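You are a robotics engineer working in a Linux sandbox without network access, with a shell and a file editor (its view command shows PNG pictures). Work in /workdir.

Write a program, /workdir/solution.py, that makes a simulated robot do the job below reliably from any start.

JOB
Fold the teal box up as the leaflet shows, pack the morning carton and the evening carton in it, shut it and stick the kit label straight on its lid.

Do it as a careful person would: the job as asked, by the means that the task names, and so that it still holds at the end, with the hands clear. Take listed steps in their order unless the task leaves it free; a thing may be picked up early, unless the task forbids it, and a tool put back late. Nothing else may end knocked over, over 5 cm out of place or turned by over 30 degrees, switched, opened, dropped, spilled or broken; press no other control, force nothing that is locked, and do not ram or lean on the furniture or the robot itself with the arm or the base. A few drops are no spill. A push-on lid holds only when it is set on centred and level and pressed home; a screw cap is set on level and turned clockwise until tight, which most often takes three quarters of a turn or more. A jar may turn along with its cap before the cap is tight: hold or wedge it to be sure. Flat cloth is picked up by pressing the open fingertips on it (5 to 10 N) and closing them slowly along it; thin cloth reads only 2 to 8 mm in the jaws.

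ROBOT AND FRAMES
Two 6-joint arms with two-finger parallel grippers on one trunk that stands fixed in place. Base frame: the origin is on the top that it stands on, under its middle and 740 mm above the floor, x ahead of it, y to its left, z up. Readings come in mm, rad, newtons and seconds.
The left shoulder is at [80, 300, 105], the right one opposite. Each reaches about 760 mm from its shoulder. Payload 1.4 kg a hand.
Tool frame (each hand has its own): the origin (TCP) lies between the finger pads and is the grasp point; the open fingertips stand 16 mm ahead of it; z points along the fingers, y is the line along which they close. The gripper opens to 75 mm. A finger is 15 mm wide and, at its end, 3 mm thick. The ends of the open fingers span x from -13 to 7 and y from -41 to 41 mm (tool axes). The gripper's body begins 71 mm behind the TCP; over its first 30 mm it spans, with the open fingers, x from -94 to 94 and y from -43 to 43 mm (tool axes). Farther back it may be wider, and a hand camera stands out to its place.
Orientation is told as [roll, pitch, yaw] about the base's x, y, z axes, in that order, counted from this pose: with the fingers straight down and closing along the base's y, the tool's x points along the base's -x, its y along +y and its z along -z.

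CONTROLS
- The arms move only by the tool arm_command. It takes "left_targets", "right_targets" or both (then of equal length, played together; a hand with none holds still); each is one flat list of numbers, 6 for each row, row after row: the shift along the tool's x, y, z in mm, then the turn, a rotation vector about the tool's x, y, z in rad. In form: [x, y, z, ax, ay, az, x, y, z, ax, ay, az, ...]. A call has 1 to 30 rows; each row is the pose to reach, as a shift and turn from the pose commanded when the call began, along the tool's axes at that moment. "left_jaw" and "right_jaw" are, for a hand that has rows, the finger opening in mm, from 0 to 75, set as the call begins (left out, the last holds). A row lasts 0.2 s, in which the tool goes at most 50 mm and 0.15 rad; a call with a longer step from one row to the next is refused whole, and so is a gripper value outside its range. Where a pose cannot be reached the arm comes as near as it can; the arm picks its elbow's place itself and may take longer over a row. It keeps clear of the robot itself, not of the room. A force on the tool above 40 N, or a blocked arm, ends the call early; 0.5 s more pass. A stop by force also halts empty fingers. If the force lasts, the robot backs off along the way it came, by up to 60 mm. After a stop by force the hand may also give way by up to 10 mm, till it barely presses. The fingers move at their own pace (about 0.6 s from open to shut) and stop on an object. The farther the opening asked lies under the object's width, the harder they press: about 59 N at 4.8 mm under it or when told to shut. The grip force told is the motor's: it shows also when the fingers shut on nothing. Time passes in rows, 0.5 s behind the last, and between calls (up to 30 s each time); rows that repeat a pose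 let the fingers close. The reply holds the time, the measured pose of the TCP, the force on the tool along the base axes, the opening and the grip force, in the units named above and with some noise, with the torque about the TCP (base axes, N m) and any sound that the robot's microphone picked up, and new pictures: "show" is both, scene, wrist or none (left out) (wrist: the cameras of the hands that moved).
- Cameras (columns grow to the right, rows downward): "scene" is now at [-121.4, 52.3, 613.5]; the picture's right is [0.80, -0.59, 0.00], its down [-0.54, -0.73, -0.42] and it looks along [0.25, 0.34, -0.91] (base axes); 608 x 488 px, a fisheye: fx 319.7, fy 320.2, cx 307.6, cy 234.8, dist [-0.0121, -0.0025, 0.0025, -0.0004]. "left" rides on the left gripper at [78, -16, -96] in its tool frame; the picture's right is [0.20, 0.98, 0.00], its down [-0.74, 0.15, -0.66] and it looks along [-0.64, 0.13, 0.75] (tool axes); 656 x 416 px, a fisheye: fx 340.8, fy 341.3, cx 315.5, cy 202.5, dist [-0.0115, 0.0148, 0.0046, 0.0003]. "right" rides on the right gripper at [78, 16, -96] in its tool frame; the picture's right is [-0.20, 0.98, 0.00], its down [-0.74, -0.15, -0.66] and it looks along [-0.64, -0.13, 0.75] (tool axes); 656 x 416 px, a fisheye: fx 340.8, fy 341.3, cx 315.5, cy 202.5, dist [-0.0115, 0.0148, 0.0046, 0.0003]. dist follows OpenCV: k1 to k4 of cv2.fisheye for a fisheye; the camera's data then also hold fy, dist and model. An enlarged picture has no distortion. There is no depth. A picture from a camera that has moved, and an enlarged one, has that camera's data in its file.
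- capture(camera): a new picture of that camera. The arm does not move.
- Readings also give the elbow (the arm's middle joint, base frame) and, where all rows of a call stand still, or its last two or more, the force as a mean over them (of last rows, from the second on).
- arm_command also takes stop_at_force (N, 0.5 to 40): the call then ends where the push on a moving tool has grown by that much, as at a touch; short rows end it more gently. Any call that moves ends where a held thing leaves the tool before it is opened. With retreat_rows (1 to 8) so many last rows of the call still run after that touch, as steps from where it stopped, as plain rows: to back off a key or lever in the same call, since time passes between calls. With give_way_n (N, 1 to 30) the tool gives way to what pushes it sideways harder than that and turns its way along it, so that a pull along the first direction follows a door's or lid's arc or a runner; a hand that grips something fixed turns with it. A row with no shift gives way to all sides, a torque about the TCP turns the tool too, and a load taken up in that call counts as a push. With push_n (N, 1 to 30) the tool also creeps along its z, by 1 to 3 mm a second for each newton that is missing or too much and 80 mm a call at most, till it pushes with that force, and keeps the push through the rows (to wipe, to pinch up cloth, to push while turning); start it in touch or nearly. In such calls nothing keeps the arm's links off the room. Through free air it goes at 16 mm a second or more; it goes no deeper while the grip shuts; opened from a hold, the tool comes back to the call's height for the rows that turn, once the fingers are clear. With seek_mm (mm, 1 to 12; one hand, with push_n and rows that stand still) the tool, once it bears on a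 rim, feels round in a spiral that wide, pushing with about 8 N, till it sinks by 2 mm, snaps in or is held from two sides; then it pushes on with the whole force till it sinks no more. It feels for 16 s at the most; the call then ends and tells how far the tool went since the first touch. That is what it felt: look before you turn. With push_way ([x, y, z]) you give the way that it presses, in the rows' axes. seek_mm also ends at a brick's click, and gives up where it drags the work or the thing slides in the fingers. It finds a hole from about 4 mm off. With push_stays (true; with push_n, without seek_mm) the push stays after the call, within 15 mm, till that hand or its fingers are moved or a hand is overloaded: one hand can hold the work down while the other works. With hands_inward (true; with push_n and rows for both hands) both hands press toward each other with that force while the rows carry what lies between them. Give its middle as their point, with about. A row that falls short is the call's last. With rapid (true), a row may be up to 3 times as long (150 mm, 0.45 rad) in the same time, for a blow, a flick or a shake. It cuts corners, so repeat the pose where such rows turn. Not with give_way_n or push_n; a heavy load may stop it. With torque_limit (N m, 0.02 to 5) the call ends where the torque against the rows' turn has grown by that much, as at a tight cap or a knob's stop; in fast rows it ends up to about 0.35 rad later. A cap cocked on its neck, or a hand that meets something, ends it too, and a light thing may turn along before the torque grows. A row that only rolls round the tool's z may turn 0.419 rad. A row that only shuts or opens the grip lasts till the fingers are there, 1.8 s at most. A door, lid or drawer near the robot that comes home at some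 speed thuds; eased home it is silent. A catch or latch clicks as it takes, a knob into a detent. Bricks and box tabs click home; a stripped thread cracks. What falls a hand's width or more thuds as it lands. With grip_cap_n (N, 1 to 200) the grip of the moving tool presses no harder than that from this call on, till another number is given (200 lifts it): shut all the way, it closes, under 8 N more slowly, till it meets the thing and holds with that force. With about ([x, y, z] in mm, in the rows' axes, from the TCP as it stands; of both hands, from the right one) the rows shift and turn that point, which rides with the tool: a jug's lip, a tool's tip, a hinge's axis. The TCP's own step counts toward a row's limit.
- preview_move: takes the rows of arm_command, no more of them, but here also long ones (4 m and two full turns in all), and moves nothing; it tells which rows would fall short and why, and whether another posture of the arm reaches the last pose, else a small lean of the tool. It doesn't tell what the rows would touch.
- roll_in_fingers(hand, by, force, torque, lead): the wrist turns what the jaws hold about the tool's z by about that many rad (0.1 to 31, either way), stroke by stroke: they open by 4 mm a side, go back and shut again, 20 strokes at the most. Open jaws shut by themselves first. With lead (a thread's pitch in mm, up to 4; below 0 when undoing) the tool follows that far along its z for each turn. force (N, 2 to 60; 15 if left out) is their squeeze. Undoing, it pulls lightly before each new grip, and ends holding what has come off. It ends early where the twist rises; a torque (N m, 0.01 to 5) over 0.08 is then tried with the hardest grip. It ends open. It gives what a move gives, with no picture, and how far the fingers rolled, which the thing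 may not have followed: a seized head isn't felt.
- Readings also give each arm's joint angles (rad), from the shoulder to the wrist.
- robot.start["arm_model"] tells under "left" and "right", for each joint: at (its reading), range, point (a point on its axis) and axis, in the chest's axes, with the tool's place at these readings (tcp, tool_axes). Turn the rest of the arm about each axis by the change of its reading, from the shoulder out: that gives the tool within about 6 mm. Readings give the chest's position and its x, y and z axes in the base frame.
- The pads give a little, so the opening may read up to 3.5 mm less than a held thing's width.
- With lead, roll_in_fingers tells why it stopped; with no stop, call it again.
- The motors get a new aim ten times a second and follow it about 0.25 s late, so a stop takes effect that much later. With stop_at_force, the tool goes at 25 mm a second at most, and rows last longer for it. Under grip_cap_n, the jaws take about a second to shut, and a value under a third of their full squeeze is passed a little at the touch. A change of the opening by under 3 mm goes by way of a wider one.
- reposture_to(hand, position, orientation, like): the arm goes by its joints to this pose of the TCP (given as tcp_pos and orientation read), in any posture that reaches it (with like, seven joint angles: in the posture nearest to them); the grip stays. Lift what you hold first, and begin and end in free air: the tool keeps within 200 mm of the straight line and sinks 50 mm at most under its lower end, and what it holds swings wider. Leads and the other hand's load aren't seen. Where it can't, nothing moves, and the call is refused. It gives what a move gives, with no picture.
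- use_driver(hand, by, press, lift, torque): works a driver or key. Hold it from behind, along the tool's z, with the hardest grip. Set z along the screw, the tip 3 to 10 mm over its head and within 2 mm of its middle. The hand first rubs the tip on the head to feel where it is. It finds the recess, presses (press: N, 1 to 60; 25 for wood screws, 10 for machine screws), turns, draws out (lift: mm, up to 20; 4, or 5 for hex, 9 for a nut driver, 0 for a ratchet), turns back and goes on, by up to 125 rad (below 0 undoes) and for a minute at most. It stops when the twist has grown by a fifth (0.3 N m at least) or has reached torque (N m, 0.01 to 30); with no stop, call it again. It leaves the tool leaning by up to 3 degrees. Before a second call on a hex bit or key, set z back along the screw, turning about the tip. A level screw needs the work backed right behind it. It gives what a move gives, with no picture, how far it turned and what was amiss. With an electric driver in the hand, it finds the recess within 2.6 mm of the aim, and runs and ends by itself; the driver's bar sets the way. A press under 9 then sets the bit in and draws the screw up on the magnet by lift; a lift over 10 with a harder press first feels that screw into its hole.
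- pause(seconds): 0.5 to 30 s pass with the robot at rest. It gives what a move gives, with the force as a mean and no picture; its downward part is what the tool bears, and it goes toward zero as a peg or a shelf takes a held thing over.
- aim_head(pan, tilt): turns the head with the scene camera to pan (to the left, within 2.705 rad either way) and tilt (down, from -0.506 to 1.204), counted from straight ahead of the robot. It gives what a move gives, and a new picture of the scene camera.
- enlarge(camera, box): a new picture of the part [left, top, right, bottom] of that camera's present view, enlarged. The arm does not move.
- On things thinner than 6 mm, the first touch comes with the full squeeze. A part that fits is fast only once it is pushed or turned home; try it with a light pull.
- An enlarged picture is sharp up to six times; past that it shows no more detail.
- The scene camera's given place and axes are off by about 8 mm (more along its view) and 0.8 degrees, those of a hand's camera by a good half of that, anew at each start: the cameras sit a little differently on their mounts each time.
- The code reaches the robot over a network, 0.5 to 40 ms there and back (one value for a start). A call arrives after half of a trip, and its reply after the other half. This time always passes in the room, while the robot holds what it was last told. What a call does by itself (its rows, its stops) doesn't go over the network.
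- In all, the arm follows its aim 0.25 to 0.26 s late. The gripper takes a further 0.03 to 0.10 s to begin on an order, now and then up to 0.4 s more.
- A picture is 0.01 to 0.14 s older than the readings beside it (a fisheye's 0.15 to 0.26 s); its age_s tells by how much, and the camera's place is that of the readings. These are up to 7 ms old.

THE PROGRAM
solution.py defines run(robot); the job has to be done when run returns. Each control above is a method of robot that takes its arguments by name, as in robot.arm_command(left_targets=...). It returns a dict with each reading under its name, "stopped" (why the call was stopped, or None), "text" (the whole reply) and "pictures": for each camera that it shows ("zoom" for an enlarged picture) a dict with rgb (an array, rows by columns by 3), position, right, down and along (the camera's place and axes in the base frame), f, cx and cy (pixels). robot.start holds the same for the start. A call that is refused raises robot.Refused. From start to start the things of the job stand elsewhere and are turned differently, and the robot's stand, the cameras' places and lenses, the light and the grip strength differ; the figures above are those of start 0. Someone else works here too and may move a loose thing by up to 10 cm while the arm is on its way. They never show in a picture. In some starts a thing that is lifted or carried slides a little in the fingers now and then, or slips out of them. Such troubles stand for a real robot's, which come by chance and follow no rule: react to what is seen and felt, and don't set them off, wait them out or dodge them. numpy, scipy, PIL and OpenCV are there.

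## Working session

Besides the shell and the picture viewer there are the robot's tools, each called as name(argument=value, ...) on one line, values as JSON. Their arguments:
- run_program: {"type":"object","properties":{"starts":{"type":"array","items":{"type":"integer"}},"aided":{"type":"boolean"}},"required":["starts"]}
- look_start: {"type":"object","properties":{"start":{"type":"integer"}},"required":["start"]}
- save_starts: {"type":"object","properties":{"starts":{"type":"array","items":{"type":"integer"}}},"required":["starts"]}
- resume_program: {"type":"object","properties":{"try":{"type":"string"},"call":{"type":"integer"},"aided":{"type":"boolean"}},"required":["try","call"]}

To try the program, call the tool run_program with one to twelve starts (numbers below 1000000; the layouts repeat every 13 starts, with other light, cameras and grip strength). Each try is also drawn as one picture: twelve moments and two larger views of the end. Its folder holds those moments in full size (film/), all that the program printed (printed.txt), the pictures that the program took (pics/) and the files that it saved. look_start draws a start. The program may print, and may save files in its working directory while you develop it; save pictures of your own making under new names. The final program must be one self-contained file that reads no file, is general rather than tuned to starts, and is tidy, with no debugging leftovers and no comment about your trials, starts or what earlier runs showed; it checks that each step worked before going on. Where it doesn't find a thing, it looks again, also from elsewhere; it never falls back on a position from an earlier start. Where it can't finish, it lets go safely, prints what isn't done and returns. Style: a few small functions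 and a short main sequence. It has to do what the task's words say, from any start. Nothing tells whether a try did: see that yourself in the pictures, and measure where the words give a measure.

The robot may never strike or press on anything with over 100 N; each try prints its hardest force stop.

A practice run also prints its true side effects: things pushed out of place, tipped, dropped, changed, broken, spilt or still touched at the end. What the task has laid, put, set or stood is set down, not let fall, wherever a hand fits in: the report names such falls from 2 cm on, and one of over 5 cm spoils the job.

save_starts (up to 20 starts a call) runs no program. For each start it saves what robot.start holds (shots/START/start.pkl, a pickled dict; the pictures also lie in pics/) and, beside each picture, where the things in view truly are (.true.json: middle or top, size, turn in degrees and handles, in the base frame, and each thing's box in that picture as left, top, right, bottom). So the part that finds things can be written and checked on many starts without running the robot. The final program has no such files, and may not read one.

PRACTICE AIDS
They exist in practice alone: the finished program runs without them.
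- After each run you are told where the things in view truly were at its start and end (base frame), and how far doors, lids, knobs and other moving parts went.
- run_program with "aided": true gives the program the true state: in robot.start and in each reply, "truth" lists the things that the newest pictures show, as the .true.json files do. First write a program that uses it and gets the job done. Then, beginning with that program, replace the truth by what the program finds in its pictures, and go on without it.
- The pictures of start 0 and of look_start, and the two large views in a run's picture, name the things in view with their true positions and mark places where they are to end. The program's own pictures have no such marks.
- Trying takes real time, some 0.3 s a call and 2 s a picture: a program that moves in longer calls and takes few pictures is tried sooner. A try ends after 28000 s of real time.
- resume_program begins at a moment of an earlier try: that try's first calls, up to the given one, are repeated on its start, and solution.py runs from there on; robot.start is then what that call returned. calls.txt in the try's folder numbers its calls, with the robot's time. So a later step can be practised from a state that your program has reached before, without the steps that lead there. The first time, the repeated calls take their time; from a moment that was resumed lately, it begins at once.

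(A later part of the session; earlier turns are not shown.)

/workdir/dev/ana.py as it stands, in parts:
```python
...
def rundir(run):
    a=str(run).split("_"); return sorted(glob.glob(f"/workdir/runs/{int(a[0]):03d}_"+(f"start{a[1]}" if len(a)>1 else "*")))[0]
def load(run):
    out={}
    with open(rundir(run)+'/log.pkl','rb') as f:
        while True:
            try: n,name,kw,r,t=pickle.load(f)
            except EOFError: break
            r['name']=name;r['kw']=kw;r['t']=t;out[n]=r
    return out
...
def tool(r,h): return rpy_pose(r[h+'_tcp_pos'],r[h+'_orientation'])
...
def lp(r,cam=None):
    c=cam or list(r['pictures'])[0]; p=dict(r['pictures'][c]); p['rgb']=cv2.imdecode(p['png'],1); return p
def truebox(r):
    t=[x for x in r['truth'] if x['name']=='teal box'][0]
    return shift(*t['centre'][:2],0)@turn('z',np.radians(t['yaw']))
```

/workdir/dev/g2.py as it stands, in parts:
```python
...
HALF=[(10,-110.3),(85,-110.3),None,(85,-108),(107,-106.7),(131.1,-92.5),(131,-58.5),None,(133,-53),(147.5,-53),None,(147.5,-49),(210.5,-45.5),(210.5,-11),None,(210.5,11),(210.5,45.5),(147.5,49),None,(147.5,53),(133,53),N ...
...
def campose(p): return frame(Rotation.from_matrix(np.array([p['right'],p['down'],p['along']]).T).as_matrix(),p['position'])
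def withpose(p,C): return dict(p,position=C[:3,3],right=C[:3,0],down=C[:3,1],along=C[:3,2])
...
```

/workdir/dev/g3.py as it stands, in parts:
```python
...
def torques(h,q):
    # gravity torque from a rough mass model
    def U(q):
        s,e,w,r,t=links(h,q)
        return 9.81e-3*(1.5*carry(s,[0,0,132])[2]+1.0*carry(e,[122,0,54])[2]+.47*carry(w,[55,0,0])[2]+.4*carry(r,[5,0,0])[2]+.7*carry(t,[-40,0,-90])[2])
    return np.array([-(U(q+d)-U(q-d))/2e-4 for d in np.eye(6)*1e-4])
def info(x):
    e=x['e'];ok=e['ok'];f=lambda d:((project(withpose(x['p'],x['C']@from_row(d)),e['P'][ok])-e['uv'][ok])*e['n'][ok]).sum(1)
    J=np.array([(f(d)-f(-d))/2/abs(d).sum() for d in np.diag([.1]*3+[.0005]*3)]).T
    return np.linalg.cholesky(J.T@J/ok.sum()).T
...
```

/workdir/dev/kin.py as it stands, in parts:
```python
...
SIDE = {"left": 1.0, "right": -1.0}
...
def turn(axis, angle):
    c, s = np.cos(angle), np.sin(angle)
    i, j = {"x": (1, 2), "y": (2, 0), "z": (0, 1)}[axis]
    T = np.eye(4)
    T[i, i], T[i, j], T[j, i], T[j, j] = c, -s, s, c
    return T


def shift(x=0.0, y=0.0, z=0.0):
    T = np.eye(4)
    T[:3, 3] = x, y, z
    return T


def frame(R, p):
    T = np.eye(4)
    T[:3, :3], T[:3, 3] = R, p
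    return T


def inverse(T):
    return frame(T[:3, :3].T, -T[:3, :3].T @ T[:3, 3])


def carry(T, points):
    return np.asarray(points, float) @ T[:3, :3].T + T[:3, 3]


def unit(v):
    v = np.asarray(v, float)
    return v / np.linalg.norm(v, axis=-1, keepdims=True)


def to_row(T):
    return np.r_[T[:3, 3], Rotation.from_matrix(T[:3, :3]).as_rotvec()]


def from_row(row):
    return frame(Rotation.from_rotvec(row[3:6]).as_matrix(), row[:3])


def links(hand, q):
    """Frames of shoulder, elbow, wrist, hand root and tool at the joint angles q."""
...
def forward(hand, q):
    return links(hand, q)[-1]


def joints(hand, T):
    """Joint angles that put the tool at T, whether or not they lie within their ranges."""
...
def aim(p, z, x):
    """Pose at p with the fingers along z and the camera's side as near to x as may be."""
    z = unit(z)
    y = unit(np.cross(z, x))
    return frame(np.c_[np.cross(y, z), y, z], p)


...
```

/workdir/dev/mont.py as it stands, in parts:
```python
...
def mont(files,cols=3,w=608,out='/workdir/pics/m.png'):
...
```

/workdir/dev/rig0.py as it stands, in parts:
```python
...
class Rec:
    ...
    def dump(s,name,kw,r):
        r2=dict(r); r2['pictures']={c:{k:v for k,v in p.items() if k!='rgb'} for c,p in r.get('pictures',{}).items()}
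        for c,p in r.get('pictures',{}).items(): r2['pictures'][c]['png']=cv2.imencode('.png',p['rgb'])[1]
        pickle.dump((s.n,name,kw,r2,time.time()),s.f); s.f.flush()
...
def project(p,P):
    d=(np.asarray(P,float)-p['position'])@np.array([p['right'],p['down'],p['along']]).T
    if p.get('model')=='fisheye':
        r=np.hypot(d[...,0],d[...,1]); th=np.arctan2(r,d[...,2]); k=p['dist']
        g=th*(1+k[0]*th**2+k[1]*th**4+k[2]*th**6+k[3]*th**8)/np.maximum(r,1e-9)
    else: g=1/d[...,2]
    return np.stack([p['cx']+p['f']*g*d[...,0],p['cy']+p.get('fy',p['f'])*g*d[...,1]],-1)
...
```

```bash
cd /workdir/dev; cat > g5.py <<'EOF'
from g4 import *
for h in SIDE:
    for run in ('5_10','5_23'):
        X=[x for x in R if x['run']==run and x['cam']==h and x['e']['ok'].sum()>60 and x['r'][h+'_tcp_pos'][2]>30 and np.median(abs(x['e']['res'][x['e']['ok']]))<.4]
        M=from_row(np.mean([to_row(inverse(tool(x['r'],h))@campose(x['p'])) for x in X],0))
        W=[info(x) for x in X]
        for src in ('tcp',):
          Q=[joints(h,campose(x['p'])@inverse(M) if src=='cam' else tool(x['r'],h)) for x in X];TQ=[torques(h,q) for q in Q]
          for sep in (0,1):
            one=[.03]*6+[.005,.005,.005,.03,.03,.03]+[3,3,3,.02,.02,0]
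            sig=np.array([4]*3+[.008]*3+one+list(np.array(one)*sep))
            def fk(q,t,v): return shift(60,300*SIDE[h])@from_row(v[12:18])@shift(-60,-300*SIDE[h])@forward(h,q+v[:6]+v[6:12]*t)
            def tl(q,t,v): return frame(fk(q,t,v[6:24])[:3,:3],fk(q,t,v[6:24]+v[24:])[:3,3])
            def errs(v):
                v=v*sig
                return np.array([to_row(inverse(x['C'])@tl(q,t,v)@M@from_row(v[:6])) for x,q,t in zip(X,Q,TQ)])
            f=lambda v:np.r_[np.concatenate([w@e for w,e in zip(W,errs(v))])/.15,v]
            r=least_squares(f,np.zeros(len(sig)),max_nfev=5);v=r.x*sig;E=errs(r.x)
            px=np.sqrt([((w@e)**2).sum() for w,e in zip(W,E)])
            print(h,run,src,sep,'px rms',np.sqrt(np.mean(px**2)).round(2),'mm',np.median(abs(E[:,:3]),0),'mrad',np.median(abs(E[:,3:]),0)*1e3)
          print('  px',px.round(1))
          print('  mount',v[:6]*[1,1,1,1e3,1e3,1e3])
          for u in (v[6:24],v[6:24]+v[24:]): print('  off',(u[:6]*1e3).round(),'flex',(u[6:12]*1e3).round(1),'base',u[12:15].round(1),(u[15:]*1e3).round())
          if run=='5_10' and h=='left':
            for x,q in list(zip(X,Q))[:12]:
                T=x['C']@inverse(M@from_row(v[:6]));A=tool(x['r'],h)
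                print('     ',q,T[:3,3]-A[:3,3],(to_row(T@inverse(A))[3:]*1e3).round(),(inverse(A)@campose(x['p']))[:3,3])
EOF
time python3 g5.py
```

```text
left 5_10 tcp 0 px rms 0.74 mm [0.54 0.66 0.62] mrad [2.23 3.52 2.21]
left 5_10 tcp 1 px rms 0.7 mm [0.5  0.57 0.52] mrad [1.65 3.24 1.45]
  px [0.8 0.8 0.3 0.8 0.8 0.9 0.8 0.6 0.6 0.5 0.4 0.8 0.8 0.8 0.7 0.4 0.9 0.4 0.5 0.7 0.5 0.4 1.1]
  mount [ -0.34  -4.16 -11.5   -1.43   4.32   1.57]
  off [  8. -18.  -1. -29.  11.  32.] flex [ 0.   1.3  2.   9.9 12.3 30.2] base [-1.5  0.2 -2.2] [  4. -16.   0.]
  off [ 10.  -3.  32. -25.   7.  39.] flex [ 0.   1.  -6.   8.7 -7.8 45.4] base [-3.   0.4 -4.4] [ 10. -19.   0.]
      [0.89 0.44 1.58 1.24 1.34 1.05] [-2.54 -6.5  -8.51] [ -5. -45.  21.] [ 79.22 -16.64 -97.47]
      [0.91 0.34 1.59 1.24 1.57 0.55] [-2.89 -8.07 -7.21] [ -9. -44.  28.] [ 78.47 -16.71 -97.76]
      [ 1.2   0.72  0.97  1.44  1.76 -0.23] [-6.93 -6.66 -8.31] [-24. -34.  26.] [ 78.15 -16.31 -97.75]
      [ 1.09  0.48  1.51  1.18  1.68 -1.18] [-4.61 -5.03 -6.09] [-15. -35.  22.] [ 78.08 -15.92 -97.4 ]
      [ 0.49  0.61  1.47  1.37  0.74 -0.93] [-3.48 -3.96 -6.4 ] [ 18. -35.  12.] [ 78.04 -17.25 -96.81]
      [ 0.94  0.68  1.13  1.36  1.48 -0.01] [-5.27 -6.45 -7.67] [-11. -37.  20.] [ 78.35 -16.51 -97.6 ]
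      [0.42 0.08 2.22 0.62 0.72 0.75] [-4.08 -5.35 -2.82] [ 12. -25.  13.] [ 79.11 -17.25 -96.98]
      [ 0.86 -0.18  2.34  0.52  1.09  0.65] [-3.35 -5.38 -3.08] [ -6. -22.  25.] [ 78.74 -17.01 -97.09]
      [ 0.83 -0.14  2.2   0.61  1.17 -0.97] [-4.64 -4.85 -1.55] [ -8. -19.  21.] [ 76.85 -16.15 -97.26]
      [ 1.23  0.55  1.25  1.41  1.57 -0.68] [-5.56 -5.9  -8.32] [-19. -31.  23.] [ 77.72 -16.33 -97.76]
      [ 0.39 -0.26  2.18  0.91  1.02 -0.49] [-2.83 -4.32 -0.6 ] [  4. -29.  25.] [ 77.65 -16.86 -97.28]
      [ 0.84  0.09  2.    0.61  1.15 -0.73] [-4.42 -3.3  -2.32] [ -6. -21.  28.] [ 77.62 -16.98 -97.49]
left 5_23 tcp 0 px rms 0.73 mm [0.51 0.72 0.52] mrad [3.01 3.46 1.96]
left 5_23 tcp 1 px rms 0.69 mm [0.63 0.53 0.5 ] mrad [3.   2.95 1.92]
  px [0.6 0.9 0.5 1.1 0.9 0.8 0.9 0.7 0.5 0.6 0.3 0.6 0.7 0.9 0.6 0.6 0.6 0.3 0.3 0.8 0.7 0.3 0.8]
  mount [ 5.23 -0.84 -5.76 -3.11  6.96  1.07]
  off [  6. -23.   2. -23.  11.  28.] flex [-0.   1.2  1.3  8.  10.2 36.8] base [-1.3  0.2 -2.6] [  5. -15.  -0.]
  off [ 11. -25.  23. -25.   7.  27.] flex [  0.    1.9  -3.6   6.7 -10.5  44.8] base [-2.7  0.4 -5.3] [ 18. -15.   0.]
right 5_10 tcp 0 px rms 0.67 mm [0.65 0.72 0.39] mrad [2.38 2.57 1.79]
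right 5_10 tcp 1 px rms 0.64 mm [0.72 0.68 0.36] mrad [1.99 3.01 1.7 ]
  px [0.6 0.5 0.5 0.2 0.5 0.4 0.6 1.1 0.5 0.8 0.9 0.5 1.2 0.7 0.5 0.5 0.6 0.5 0.3 0.2 0.6 0.5 0.8]
  mount [6.05 0.08 3.05 0.47 3.25 1.11]
  off [-10. -23.  -1.   1.  14.   4.] flex [-0.   2.3  4.  11.3 24.9 53.9] base [ 1.2  1.8 -3.6] [ -2. -14.  -0.]
  off [ -8. -36.   6.  10.  10.  -0.] flex [ -0.    2.6   1.1   7.1 -10.3  41.3] base [ 2.5  3.6 -7.1] [ -6. -12.   0.]
right 5_23 tcp 0 px rms 0.59 mm [0.47 0.52 0.38] mrad [2.42 1.95 1.77]
right 5_23 tcp 1 px rms 0.58 mm [0.51 0.48 0.39] mrad [2.1  2.51 1.62]
  px [0.4 0.4 0.3 0.4 0.8 0.5 0.9 0.4 0.6 0.8 0.5 0.8 0.7 0.6 0.5 0.5 0.4 0.4 0.4 0.6 0.5 0.7]
  mount [-3.79 -0.59 -1.39 -0.29  1.32  5.31]
  off [ -7. -24.   7.  -0.  10.   8.] flex [-0.   2.   2.   9.9 16.6 57.8] base [ 1.2  1.8 -3.5] [-10. -14.   0.]
  off [ -8. -37.  25.  11.  11. -12.] flex [  0.    2.2  -2.3  12.  -11.9  46.6] base [ 2.4  3.6 -6.9] [ -9. -11.   0.]
real	0m6.571s
user	0m9.986s
sys	0m0.056s
```

```bash
cd /workdir/dev; cat > g6.py <<'EOF'
from g2 import *
L=load('5_10')
ims=[]
for h,ks,mo in (('left',(13,15,19),[-.3,-4.2,-11.5,-.0014,.0043,.0016]),('right',(78,80,84),[6,0,3,0,.003,.001])):
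    for k in ks:
        r=L[k];p=lp(r);M=inverse(tool(r,h))@campose(p)@from_row(np.array(mo));q=withpose(p,M);w=r[h+'_gripper_width']/2
        im=cv2.resize((255*(p['rgb']/255.)**.6).astype(np.uint8),None,fx=2,fy=2,interpolation=cv2.INTER_CUBIC)
        for s in (1,-1):
            for P in ([(7,0,-58),(6.5,0,16),(-5,0,16),(-50,0,-32)],[(7,26,-58),(7,7,-11),(6.5,2,16),(-5,2,16),(-30,7,-11)]):
                P=np.array(P,float);P[:,1]=(P[:,1]+w)*s
                cv2.polylines(im,[((project(q,P)*2+.5)*16).astype(np.int32)],False,(255,0,0),1,cv2.LINE_AA,4)
        ims.append(im[150:700,250:1050])
mont(ims,3,660)
EOF
python3 g6.py
```

```text
(no output)
```

View /workdir/pics/m.png

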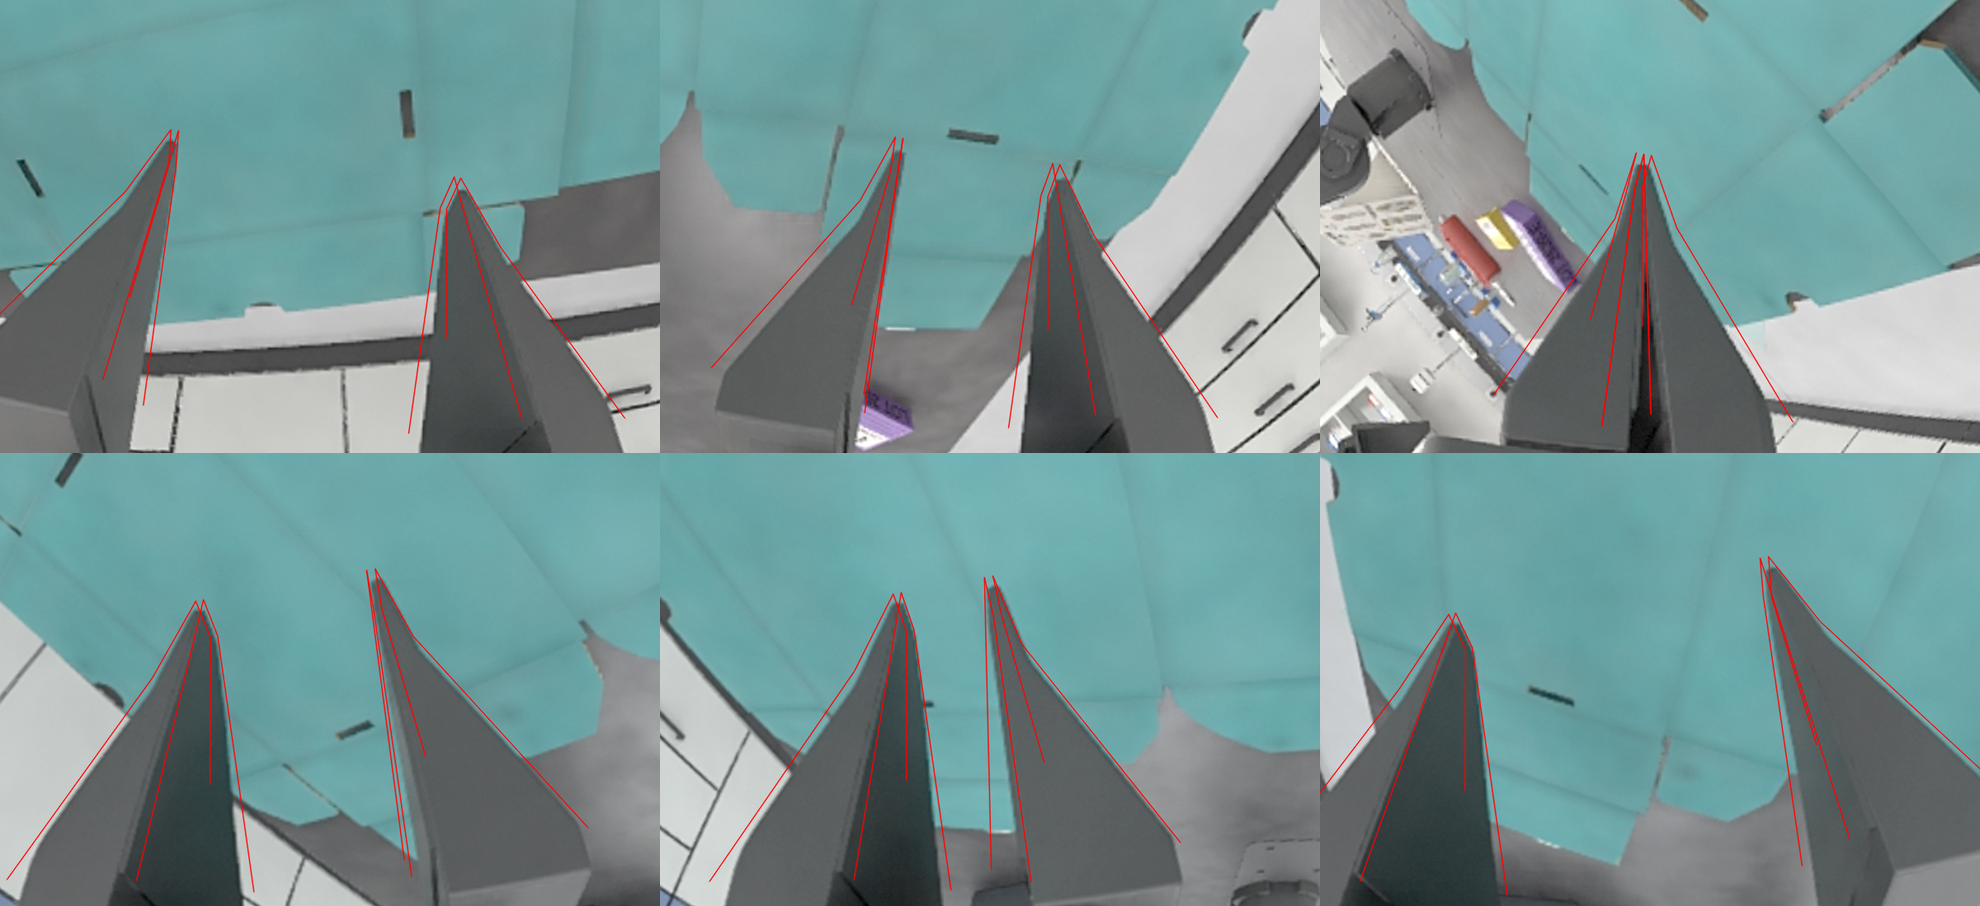

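```bash
cd /workdir
cd dev && cat > see.py <<'EOF'
import cv2
import numpy as np
from scipy.ndimage import map_coordinates
from scipy.optimize import least_squares
from scipy.spatial.transform import Rotation
from kin import *

CARD = 3.0
# Right half of the flat blank's outline, counter-clockwise, in open runs.
OUTLINE = [
    [(10, -110.3), (85, -110.3)],
    [(85, -108), (107, -106.7), (131.1, -92.5), (131.1, -58.5)],
    [(133, -53), (147.5, -53)],
    [(147.5, -49), (210.5, -45.7), (210.5, -11)],
    [(210.5, 11), (210.5, 45.7), (147.5, 49)],
    [(147.5, 53), (133, 53)],
    [(131.1, 58.5), (131.1, 92.5), (107, 106.7), (90, 108)],
    [(92, 117), (102, 124), (111, 133), (120, 144), (127, 155.3), (127, 186), (78, 203)],
    [(72.8, 212), (72.8, 242.5), (71.2, 250), (66.8, 256.4), (60.4, 260.7), (52.8, 262.3), (0, 262.3)],
]


class View:
    """A picture with its lens; points are given in the camera's own frame."""

    def __init__(self, picture):
        self.data, self.rgb = picture, picture["rgb"]
        axes = np.array([picture["right"], picture["down"], picture["along"]]).T
        self.told = frame(Rotation.from_matrix(axes).as_matrix(), picture["position"])
        self.pose = self.told
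        r, g, b = cv2.split(self.rgb.astype(np.float32))
        self.teal = cv2.GaussianBlur(np.minimum(g, b + 10) - r, (0, 0), 0.7)
        self.level = np.median(self.teal[self.teal > 25]) if (self.teal > 25).any() else 50.0

    def pixels(self, points, pose=None):
        d = carry(inverse(self.pose if pose is None else pose), points)
        p = self.data
        if p.get("model") == "fisheye":
            r = np.maximum(np.hypot(d[..., 0], d[..., 1]), 1e-9)
            angle = np.arctan2(r, d[..., 2])
            scale = angle * np.polyval([*p["dist"][::-1], 1], angle**2) / r
        else:
            scale = 1 / np.maximum(d[..., 2], 1e-6)
        return d[..., :2] * scale[..., None] * [p["f"], p.get("fy", p["f"])] + [p["cx"], p["cy"]]

    def plan(self, image, plane, xs, ys):
        """The image as it lies in the xy plane of a frame, rows along ys."""
        X, Y = np.meshgrid(xs, ys)
        uv = self.pixels(carry(plane, np.dstack([X, Y, 0 * X]))).astype(np.float32)
        return cv2.remap(image, uv[..., 0], uv[..., 1], cv2.INTER_LINEAR)


def outline_points(step=5.0):
    points, normals = [], []
    for run in OUTLINE:
        for a, b in zip(np.array(run[:-1], float), np.array(run[1:], float)):
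            n, d = max(1, int(np.linalg.norm(b - a) / step)), unit(b - a)
            for t in (np.arange(n) + 0.5) / n:
                for s in (1, -1):
                    points.append([*((a + t * (b - a)) * [s, 1]), CARD])
                    normals.append([d[1] * s, -d[0], 0])
    return np.array(points), np.array(normals)


def teal_edges(view, pose, points, normals, reach):
    """Where the teal ends near each outline point: pixel, outward direction and whether it was found."""
    uv = view.pixels(points, pose)
    along = unit(view.pixels(points + 0.5 * np.cross(normals, [0, 0, 1]), pose) - uv)
    out = np.c_[along[:, 1], -along[:, 0]]
    out *= np.sign(((view.pixels(points + 0.5 * normals, pose) - uv) * out).sum(1))[:, None]
    steps = np.arange(-reach - 3, reach + 3.01, 0.5)
    line = uv[:, None] + steps[None, :, None] * out[:, None]
    teal = map_coordinates(view.teal, [line[..., 1], line[..., 0]], order=1, cval=np.nan)
    drop = np.nan_to_num(teal[:, :-8] - teal[:, 8:], nan=-99) - 0.002 * view.level * np.abs(steps[4:-4])
    k = np.clip(drop.argmax(1), 2, len(steps) - 11)
    window = teal[np.arange(len(k))[:, None], k[:, None] + np.arange(-2, 11)]
    weight = np.clip(-np.diff(window), 0, None) ** 2
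    at = steps[k] - 0.75 + 0.5 * (weight @ np.arange(12)) / (weight.sum(1) + 1e-9)
    found = (window[:, 0] - window[:, -1] > 0.5 * view.level) & np.isfinite(at)
    return uv + np.nan_to_num(at)[:, None] * out, out, found


def match_blank(view, guess, span, angles, cell=2.5):
    """Best place of the blank's shape in the view within span of a guess, and how well it fits."""
    half = np.array([p for run in OUTLINE for p in run])
    shape = np.c_[np.r_[half, half[::-1] * [-1, 1]], np.zeros(2 * len(half))]
    n, m = int(290 / cell), int(span / cell)
    grid = np.arange(-n - m, n + m + 1) * cell
    seen = view.plan((view.teal > 0.5 * view.level).astype(np.float32), guess @ shift(z=CARD), grid, grid)
    best = (-1.0, guess)
    for angle in angles:
        filled = np.zeros((2 * n + 1, 2 * n + 1), np.float32)
        cv2.fillPoly(filled, [np.round(carry(turn("z", angle), shape)[:, :2] / cell + n).astype(np.int32)], 1)
        rim = filled - cv2.GaussianBlur(filled, (0, 0), 12 / cell)
        _, score, _, (i, j) = cv2.minMaxLoc(cv2.matchTemplate(seen, rim / (rim * filled).sum(), cv2.TM_CCORR))
        if score > best[0]:
            best = (score, guess @ shift((i - m) * cell, (j - m) * cell) @ turn("z", angle))
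    return best[1], best[0]


def sight_blank(view, guess):
    """The camera's pose in the flat blank's frame with a weight matrix for its errors, or None."""
    points, normals = outline_points()
    pose = inverse(match_blank(view, guess, 60, np.radians(np.arange(-8, 9, 2)))[0]) @ view.pose
    for reach in (20, 14, 8, 4, 3):
        uv, out, ok = teal_edges(view, pose, points, normals, reach)
        if ok.sum() < 50:
            return None

        def misses(row):
            off = view.pixels(points[ok], pose @ from_row(row)) - uv[ok]
            return np.r_[(off * out[ok]).sum(1), 0.03 * row[:3], 6 * row[3:]]

        fit = least_squares(misses, np.zeros(6), loss="cauchy", f_scale=reach / 6, x_scale=[1] * 3 + [0.004] * 3)
        pose = pose @ from_row(fit.x)
    good = np.abs(fit.fun[:-6]) < 1.0
    if good.sum() < 50 or good.mean() < 0.7:
        return None
    J = np.array([(misses(d) - misses(-d))[:-6][good] / (2 * d.sum()) for d in np.diag([0.1] * 3 + [5e-4] * 3)])
    return pose, np.linalg.cholesky(J @ J.T / good.sum() + 1e-9 * np.eye(6)).T


TIP_MARKS = np.array([[5.7, 38.3, 15.0], [5.7, -38.3, 15.0]])


def sight_fingertips(view, mount):
    """Pixels of the two open fingertips where they stand out against the teal card, else None."""
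    tips = []
    for mark in TIP_MARKS:
        tip, root = view.pixels([mark, mark + [-4, 3 * np.sign(mark[1]), -35]], mount)
        u, v = np.round(tip).astype(int)
        patch = cv2.resize(view.teal[v - 45:v + 75, u - 60:u + 60], None, fx=4, fy=4, interpolation=cv2.INTER_CUBIC)
        _, labels, stats, _ = cv2.connectedComponentsWithStats((patch < 0.6 * np.percentile(patch, 65)).astype(np.uint8))
        if len(stats) < 2 or np.percentile(patch, 40) < 0.5 * view.level:
            return None
        rows, cols = np.nonzero(labels == 1 + stats[1:, cv2.CC_STAT_AREA].argmax())
        if rows.min() == 0:
            return None
        spots = (np.c_[cols, rows] - 1.5) / 4 + [u - 60, v - 45]
        ahead = spots @ unit(tip - root)
        tips.append(spots[ahead > ahead.max() - 1.5].mean(0))
    return np.array(tips)
EOF
cat > cal.py <<'EOF'
from see import *

# Joint zeros, flex of joints 2 to 5 under gravity, pose of the arm's foot, pose of the camera on its mount.
ERROR_MEAN = np.array([0] * 6 + [0.0015, 0.001, 0.009, 0.015] + [0] * 12, float)
ERROR_SPREAD = np.array([0.025] * 6 + [0.001, 0.001, 0.005, 0.008] + [3, 3, 3, 0.02, 0.02, 1e-6] + [4, 4, 7] + [0.006] * 3)


def mount(hand):
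    s = SIDE[hand]
    return aim([78.3, -16.3 * s, -96.8], [-0.642, 0.134 * s, 0.755], [0.204 * s, 0.979, 0])


def gravity_torques(hand, q):
    """Rough load of the arm's own weight on joints 2 to 5, in N m."""
    frames = links(hand, q)
    centres = [carry(F, c) for F, c in zip(frames, ([0, 0, 132], [122, 0, 54], [55, 0, 0], [5, 0, 0], [-40, 0, -90]))]
    masses = np.array([1.5, 1.0, 0.47, 0.4, 0.7])
    torques = []
    for i, F in enumerate(frames[:4]):
        lever, axis = masses[i:] @ (centres[i:] - F[:3, 3]), F[:3, 1 if i < 3 else 2]
        torques.append(9.81e-3 * (lever[0] * axis[1] - lever[1] * axis[0]))
    return np.array(torques)


def true_pose(hand, errors, q, torques=None):
    torques = gravity_torques(hand, q) if torques is None else torques
    foot = shift(60, 300 * SIDE[hand], 64)
    bent = q + errors[:6] + np.r_[0, errors[6:10] * torques, 0]
    return foot @ from_row(errors[10:16]) @ inverse(foot) @ forward(hand, bent)


def place(x, y, yaw):
    return shift(x, y) @ turn("z", yaw)


def place_of(T):
    return np.array([T[0, 3], T[1, 3], np.arctan2(T[1, 0], T[0, 0])])


def fit_errors(sights, tips, touches, blanks):
    """Errors of both arms and places of the blank that explain what the hands saw and felt.

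    sights: (hand, joints, index into blanks, camera pose in the blank's frame, weights)
    tips: (hand, view, fingertip pixels); touches: (hand, joints, point of the tool, its height)
    """
    loads = {id(q): gravity_torques(hand, q) for hand, q, *_ in sights + touches}
    n = len(ERROR_MEAN)

    def unpack(v):
        errors = {hand: ERROR_MEAN + ERROR_SPREAD * v[i * n:(i + 1) * n] for i, hand in enumerate(SIDE)}
        return errors, [B @ place(*d) for B, d in zip(blanks, v[2 * n:].reshape(-1, 3) * [30, 30, 0.1])]

    def misses(v):
        errors, places = unpack(v)
        mounts = {hand: mount(hand) @ from_row(errors[hand][16:]) for hand in SIDE}
        out = [v]
        for hand, q, k, seen, weights in sights:
            camera = true_pose(hand, errors[hand], q, loads[id(q)]) @ mounts[hand]
            out.append(weights @ to_row(inverse(places[k] @ seen) @ camera) / 0.3)
        for hand, view, pixels in tips:
            out.append((view.pixels(TIP_MARKS, mounts[hand]) - pixels).ravel() / 0.7)
        for hand, q, point, height in touches:
            out.append([(carry(true_pose(hand, errors[hand], q, loads[id(q)]), point)[2] - height) / 0.4])
        return np.concatenate(out)

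    fit = least_squares(misses, np.zeros(2 * n + 3 * len(blanks)), method="lm", ftol=1e-3)
    return *unpack(fit.x), fit.fun[len(fit.x):]
EOF
cat > g7.py <<'EOF'
from ana import *
from cal import *
import time
np.set_printoptions(precision=2,suppress=True,linewidth=170)
for run in ('5_10','5_23'):
    L=load(run);B=truebox(L[0]);S=[];tips={h:[] for h in SIDE};V={};touch=[]
    for k,r in L.items():
        for h in SIDE:
            if k and h in r['pictures'] and r[h+'_tcp_pos'][2]>30:
                v=View(lp(r,h));s=sight_blank(v,B);V[h]=v
                if s: S.append((h,joints(h,tool(r,h)),0,*s))
                if r[h+'_gripper_width']>74:
                    t=sight_fingertips(v,mount(h))
                    if t is not None: tips[h].append(t)
    for h in SIDE: print(h,len(tips[h]),np.median(tips[h],0).ravel(),np.median(abs(tips[h]-np.median(tips[h],0)),0).ravel(),to_row(inverse(mount(h))@inverse(tool(L[0],h))@View(lp(L[0],h)).told)*[1,1,1,1e3,1e3,1e3])
    for use in (0,1):
        t=time.time();e,P,f=fit_errors(S,[(h,V[h],np.median(tips[h],0)) for h in SIDE]*use,[],[B]);print(len(S),'t',round(time.time()-t,1),place_of(P[0])-place_of(B),f.std(),f[-8:])
        for h,ks in (('left',(63,64,65,66,67)),('right',(157,158,159,160,161))):
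            print('  ',h,e[h][16:19],e[h][19:]*1e3,'tip z at touch',np.array([carry(true_pose(h,e[h],joints(h,tool(L[k],h))),[0,0,16])[2] for k in ks]))
    pickle.dump((e,P[0]),open(f'cal_{run.split("_")[1]}.pkl','wb'))
EOF
python3 g7.py
```

```text
left 8 [403.26 190.45 229.6  161.06] [0.09 0.1  0.13 0.09] [-0.07  0.62 -0.6   0.   -1.72  1.1 ]
right 13 [397.57 145.38 206.91 178.45] [0.09 0.07 0.13 0.18] [-0.51 -0.01 -0.25 -1.22  0.22 -0.5 ]
46 t 1.4 [ 1.82 -3.67 -0.01] 0.953836696656594 [ 0.06 -1.    0.78 -1.43  1.16  1.25 -0.27  0.42]
   left [ -0.97  -5.3  -10.27] [-3.34  3.44  1.08] tip z at touch [2.04 2.32 1.94 1.88 1.69]
   right [ 6.34 -0.56  3.41] [-0.24  1.92 -0.29] tip z at touch [1.94 1.53 1.34 1.33 1.13]
46 t 1.4 [ 2.13 -3.52 -0.01] 0.9586487984154541 [ 0.26 -0.78 -0.49 -0.9  -0.91 -0.29 -1.18 -0.81]
   left [-1.3  -6.19 -9.66] [-3.84  5.15 -0.89] tip z at touch [3.04 3.32 2.94 2.88 2.7 ]
   right [ 5.   -1.54  4.29] [-0.75  7.63 -4.65] tip z at touch [3.16 2.75 2.56 2.55 2.35]
left 8 [392.99 181.85 211.24 151.06] [0.06 0.05 0.08 0.12] [ 0.19  0.2  -1.3  -0.77 -1.21  1.58]
right 13 [419.93 149.23 233.83 180.85] [0.08 0.07 0.04 0.06] [-0.46 -0.07 -0.52  0.52 -0.89 -1.56]
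45 t 1.4 [ 1.57 -3.48 -0.01] 0.9174710052894909 [ 0.09 -0.83  1.82 -0.7   0.6   1.19  0.04 -0.1 ]
   left [ 5.   -1.59 -4.62] [-3.7   5.69  0.8 ] tip z at touch [1.86 1.88 1.68 1.57 1.5 ]
   right [-4.17 -0.99 -1.12] [-0.34  1.73  3.61] tip z at touch [3.25 1.65 1.55 1.35 1.15]
45 t 1.4 [ 1.88 -3.43 -0.01] 0.928256465554991 [-0.26 -0.92 -0.22 -1.   -0.54 -0.35 -1.34 -0.77]
   left [ 4.6  -2.76 -3.78] [-4.32  7.78 -1.61] tip z at touch [3.2  3.23 3.02 2.92 2.84]
   right [-5.27 -2.22  0.01] [-1.05  6.35  0.08] tip z at touch [4.77 3.17 3.08 2.88 2.67]
```

```bash
cd /workdir/dev
python3 -c "
from ana import *
from cal import *
np.set_printoptions(precision=1,suppress=True,linewidth=170)
for run in ('5_10','5_23'):
  D=pickle.load(open(rundir(run)+'/data.pkl','rb'));L=load(run)
  for h in SIDE:
    d=[x for x in D if x[1]==h and not (63<x[0]<72 or 157<x[0]<166)]
    A=[(np.sign(b[2]-a[2])*(abs(b[2]-a[2])>.05),b[3]-b[2],c[3]-c[2],np.r_[0,gravity_torques(h,b[2]),0]) for a,b,c in zip(d,d[1:],d[2:]) if L[b[0]]['name']=='reposture_to' and np.allclose(b[2],c[2])]
    S,E1,E2,T=[np.array(x) for x in zip(*A)]
    print(run,h)
    for s in (1,-1):
        print('  ',s,np.array([E1[S[:,j]==s,j].mean() for j in range(6)])*1e3,np.array([E2[S[:,j]==s,j].mean() for j in range(6)])*1e3,np.array([E2[S[:,j]==s,j].std() for j in range(6)])*1e3,'J2 vs load',np.polyfit(T[S[:,1]==s,1],E2[S[:,1]==s,1]*1e3,1))
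"

```

```text
5_10 left
   1 [ -2.8 -12.4  -9.7  -8.7  -8.2  -5.8] [ -1.8 -10.7  -8.7  -7.9  -8.5  -5. ] [2.4 3.5 3.1 4.3 2.3 2.7] J2 vs load [-0.7 -4.8]
   -1 [ 2.5 10.  13.3  3.9 10.5  5.4] [ 2.3  9.  11.1  4.  10.3  5.1] [2.6 3.5 4.9 3.6 3.5 1.3] J2 vs load [1.3 1.8]
5_10 right
   1 [ -4.6 -10.3 -10.7  -5.2  -6.4  -7.3] [-3.4 -9.4 -9.9 -5.  -6.4 -6.4] [2.1 2.7 1.3 2.3 2.2 2.1] J2 vs load [-0.6 -5.2]
   -1 [ 4.5 13.2 11.1  5.1  8.9  8.7] [ 3.3 12.8  9.1  5.2  7.6  6.5] [2.5 1.9 3.1 3.2 2.1 2.8] J2 vs load [1.5 3.2]
5_23 left
   1 [ -2.5 -12.  -12.2  -6.7  -7.7  -6.8] [ -1.4 -10.7 -10.5  -6.3  -8.2  -6.1] [1.7 2.1 3.3 3.7 3.  2.4] J2 vs load [-0.5 -6.4]
   -1 [ 2.9 12.6 11.7  4.4  9.   5.7] [ 1.5 12.  10.   4.1  9.1  5.2] [1.9 3.2 2.8 2.1 2.5 1.3] J2 vs load [0.4 9.6]
5_23 right
   1 [ -4.4 -11.5 -10.5  -5.3  -5.6  -7.9] [ -4.1  -8.8 -10.5  -5.9  -5.1  -7.3] [1.5 3.4 2.6 3.4 2.  2.3] J2 vs load [-0.9 -2. ]
   -1 [ 4.1 13.3 11.5  4.5  7.4  6.2] [ 2.9 13.1  9.6  5.   6.6  6.2] [2.2 1.6 4.1 3.1 2.6 1.5] J2 vs load [0.6 9.2]
```

```bash
cd /workdir/dev && cat >> kin.py <<'EOF'


def jacobian(hand, q, point):
    """How a point that rides with the tool moves and how the tool turns with each joint."""
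    s = SIDE[hand]
    shoulder, elbow, wrist, root, _ = links(hand, q)
    axes = np.array([[0, 0, -s], shoulder[:3, 1], elbow[:3, 1], wrist[:3, 1], s * root[:3, 2], -s * root[:3, 0]])
    pivots = np.array([[60, 300 * s, 0]] + [F[:3, 3] for F in (shoulder, elbow, wrist, root, root)])
    return np.c_[np.cross(axes, point - pivots), axes].T
EOF
python3 -c "
from ana import *
np.set_printoptions(precision=1,suppress=True,linewidth=170)
for run in ('5_10','5_23'):
  D=pickle.load(open(rundir(run)+'/data.pkl','rb'));L=load(run)
  for h in SIDE:
    d=[x for x in D if x[1]==h and not (68<x[0]<72 or 162<x[0]<166)]
    dq=np.array([x[3]-x[2] for x in d]);tq=np.array([jacobian(h,x[3],x[5][:3,3]).T@np.r_[np.array(L[x[0]][h+'_force'])*1e-3,L[x[0]][h+'_wrist_torque']] for x in d])
    print(np.array([np.polyfit(dq[:,j],tq[:,j],1)[0] for j in range(6)]),[np.corrcoef(dq[:,j],tq[:,j])[0,1].round(2).item() for j in range(6)])
"

```

```text
[ 38.3  19.4  92.  -32.2   6.    9. ] [0.36, 0.24, 0.85, -0.46, 0.39, 0.47]
[ 38.7   6.6  87.8 -24.8  -0.3   5.7] [0.55, 0.11, 0.85, -0.31, -0.01, 0.4]
[ 33.7  13.6  87.5 -28.4   3.5   8.9] [0.26, 0.17, 0.86, -0.44, 0.25, 0.53]
[ 36.6   8.1  84.6 -21.8   1.6   6.6] [0.49, 0.13, 0.83, -0.29, 0.06, 0.52]
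```

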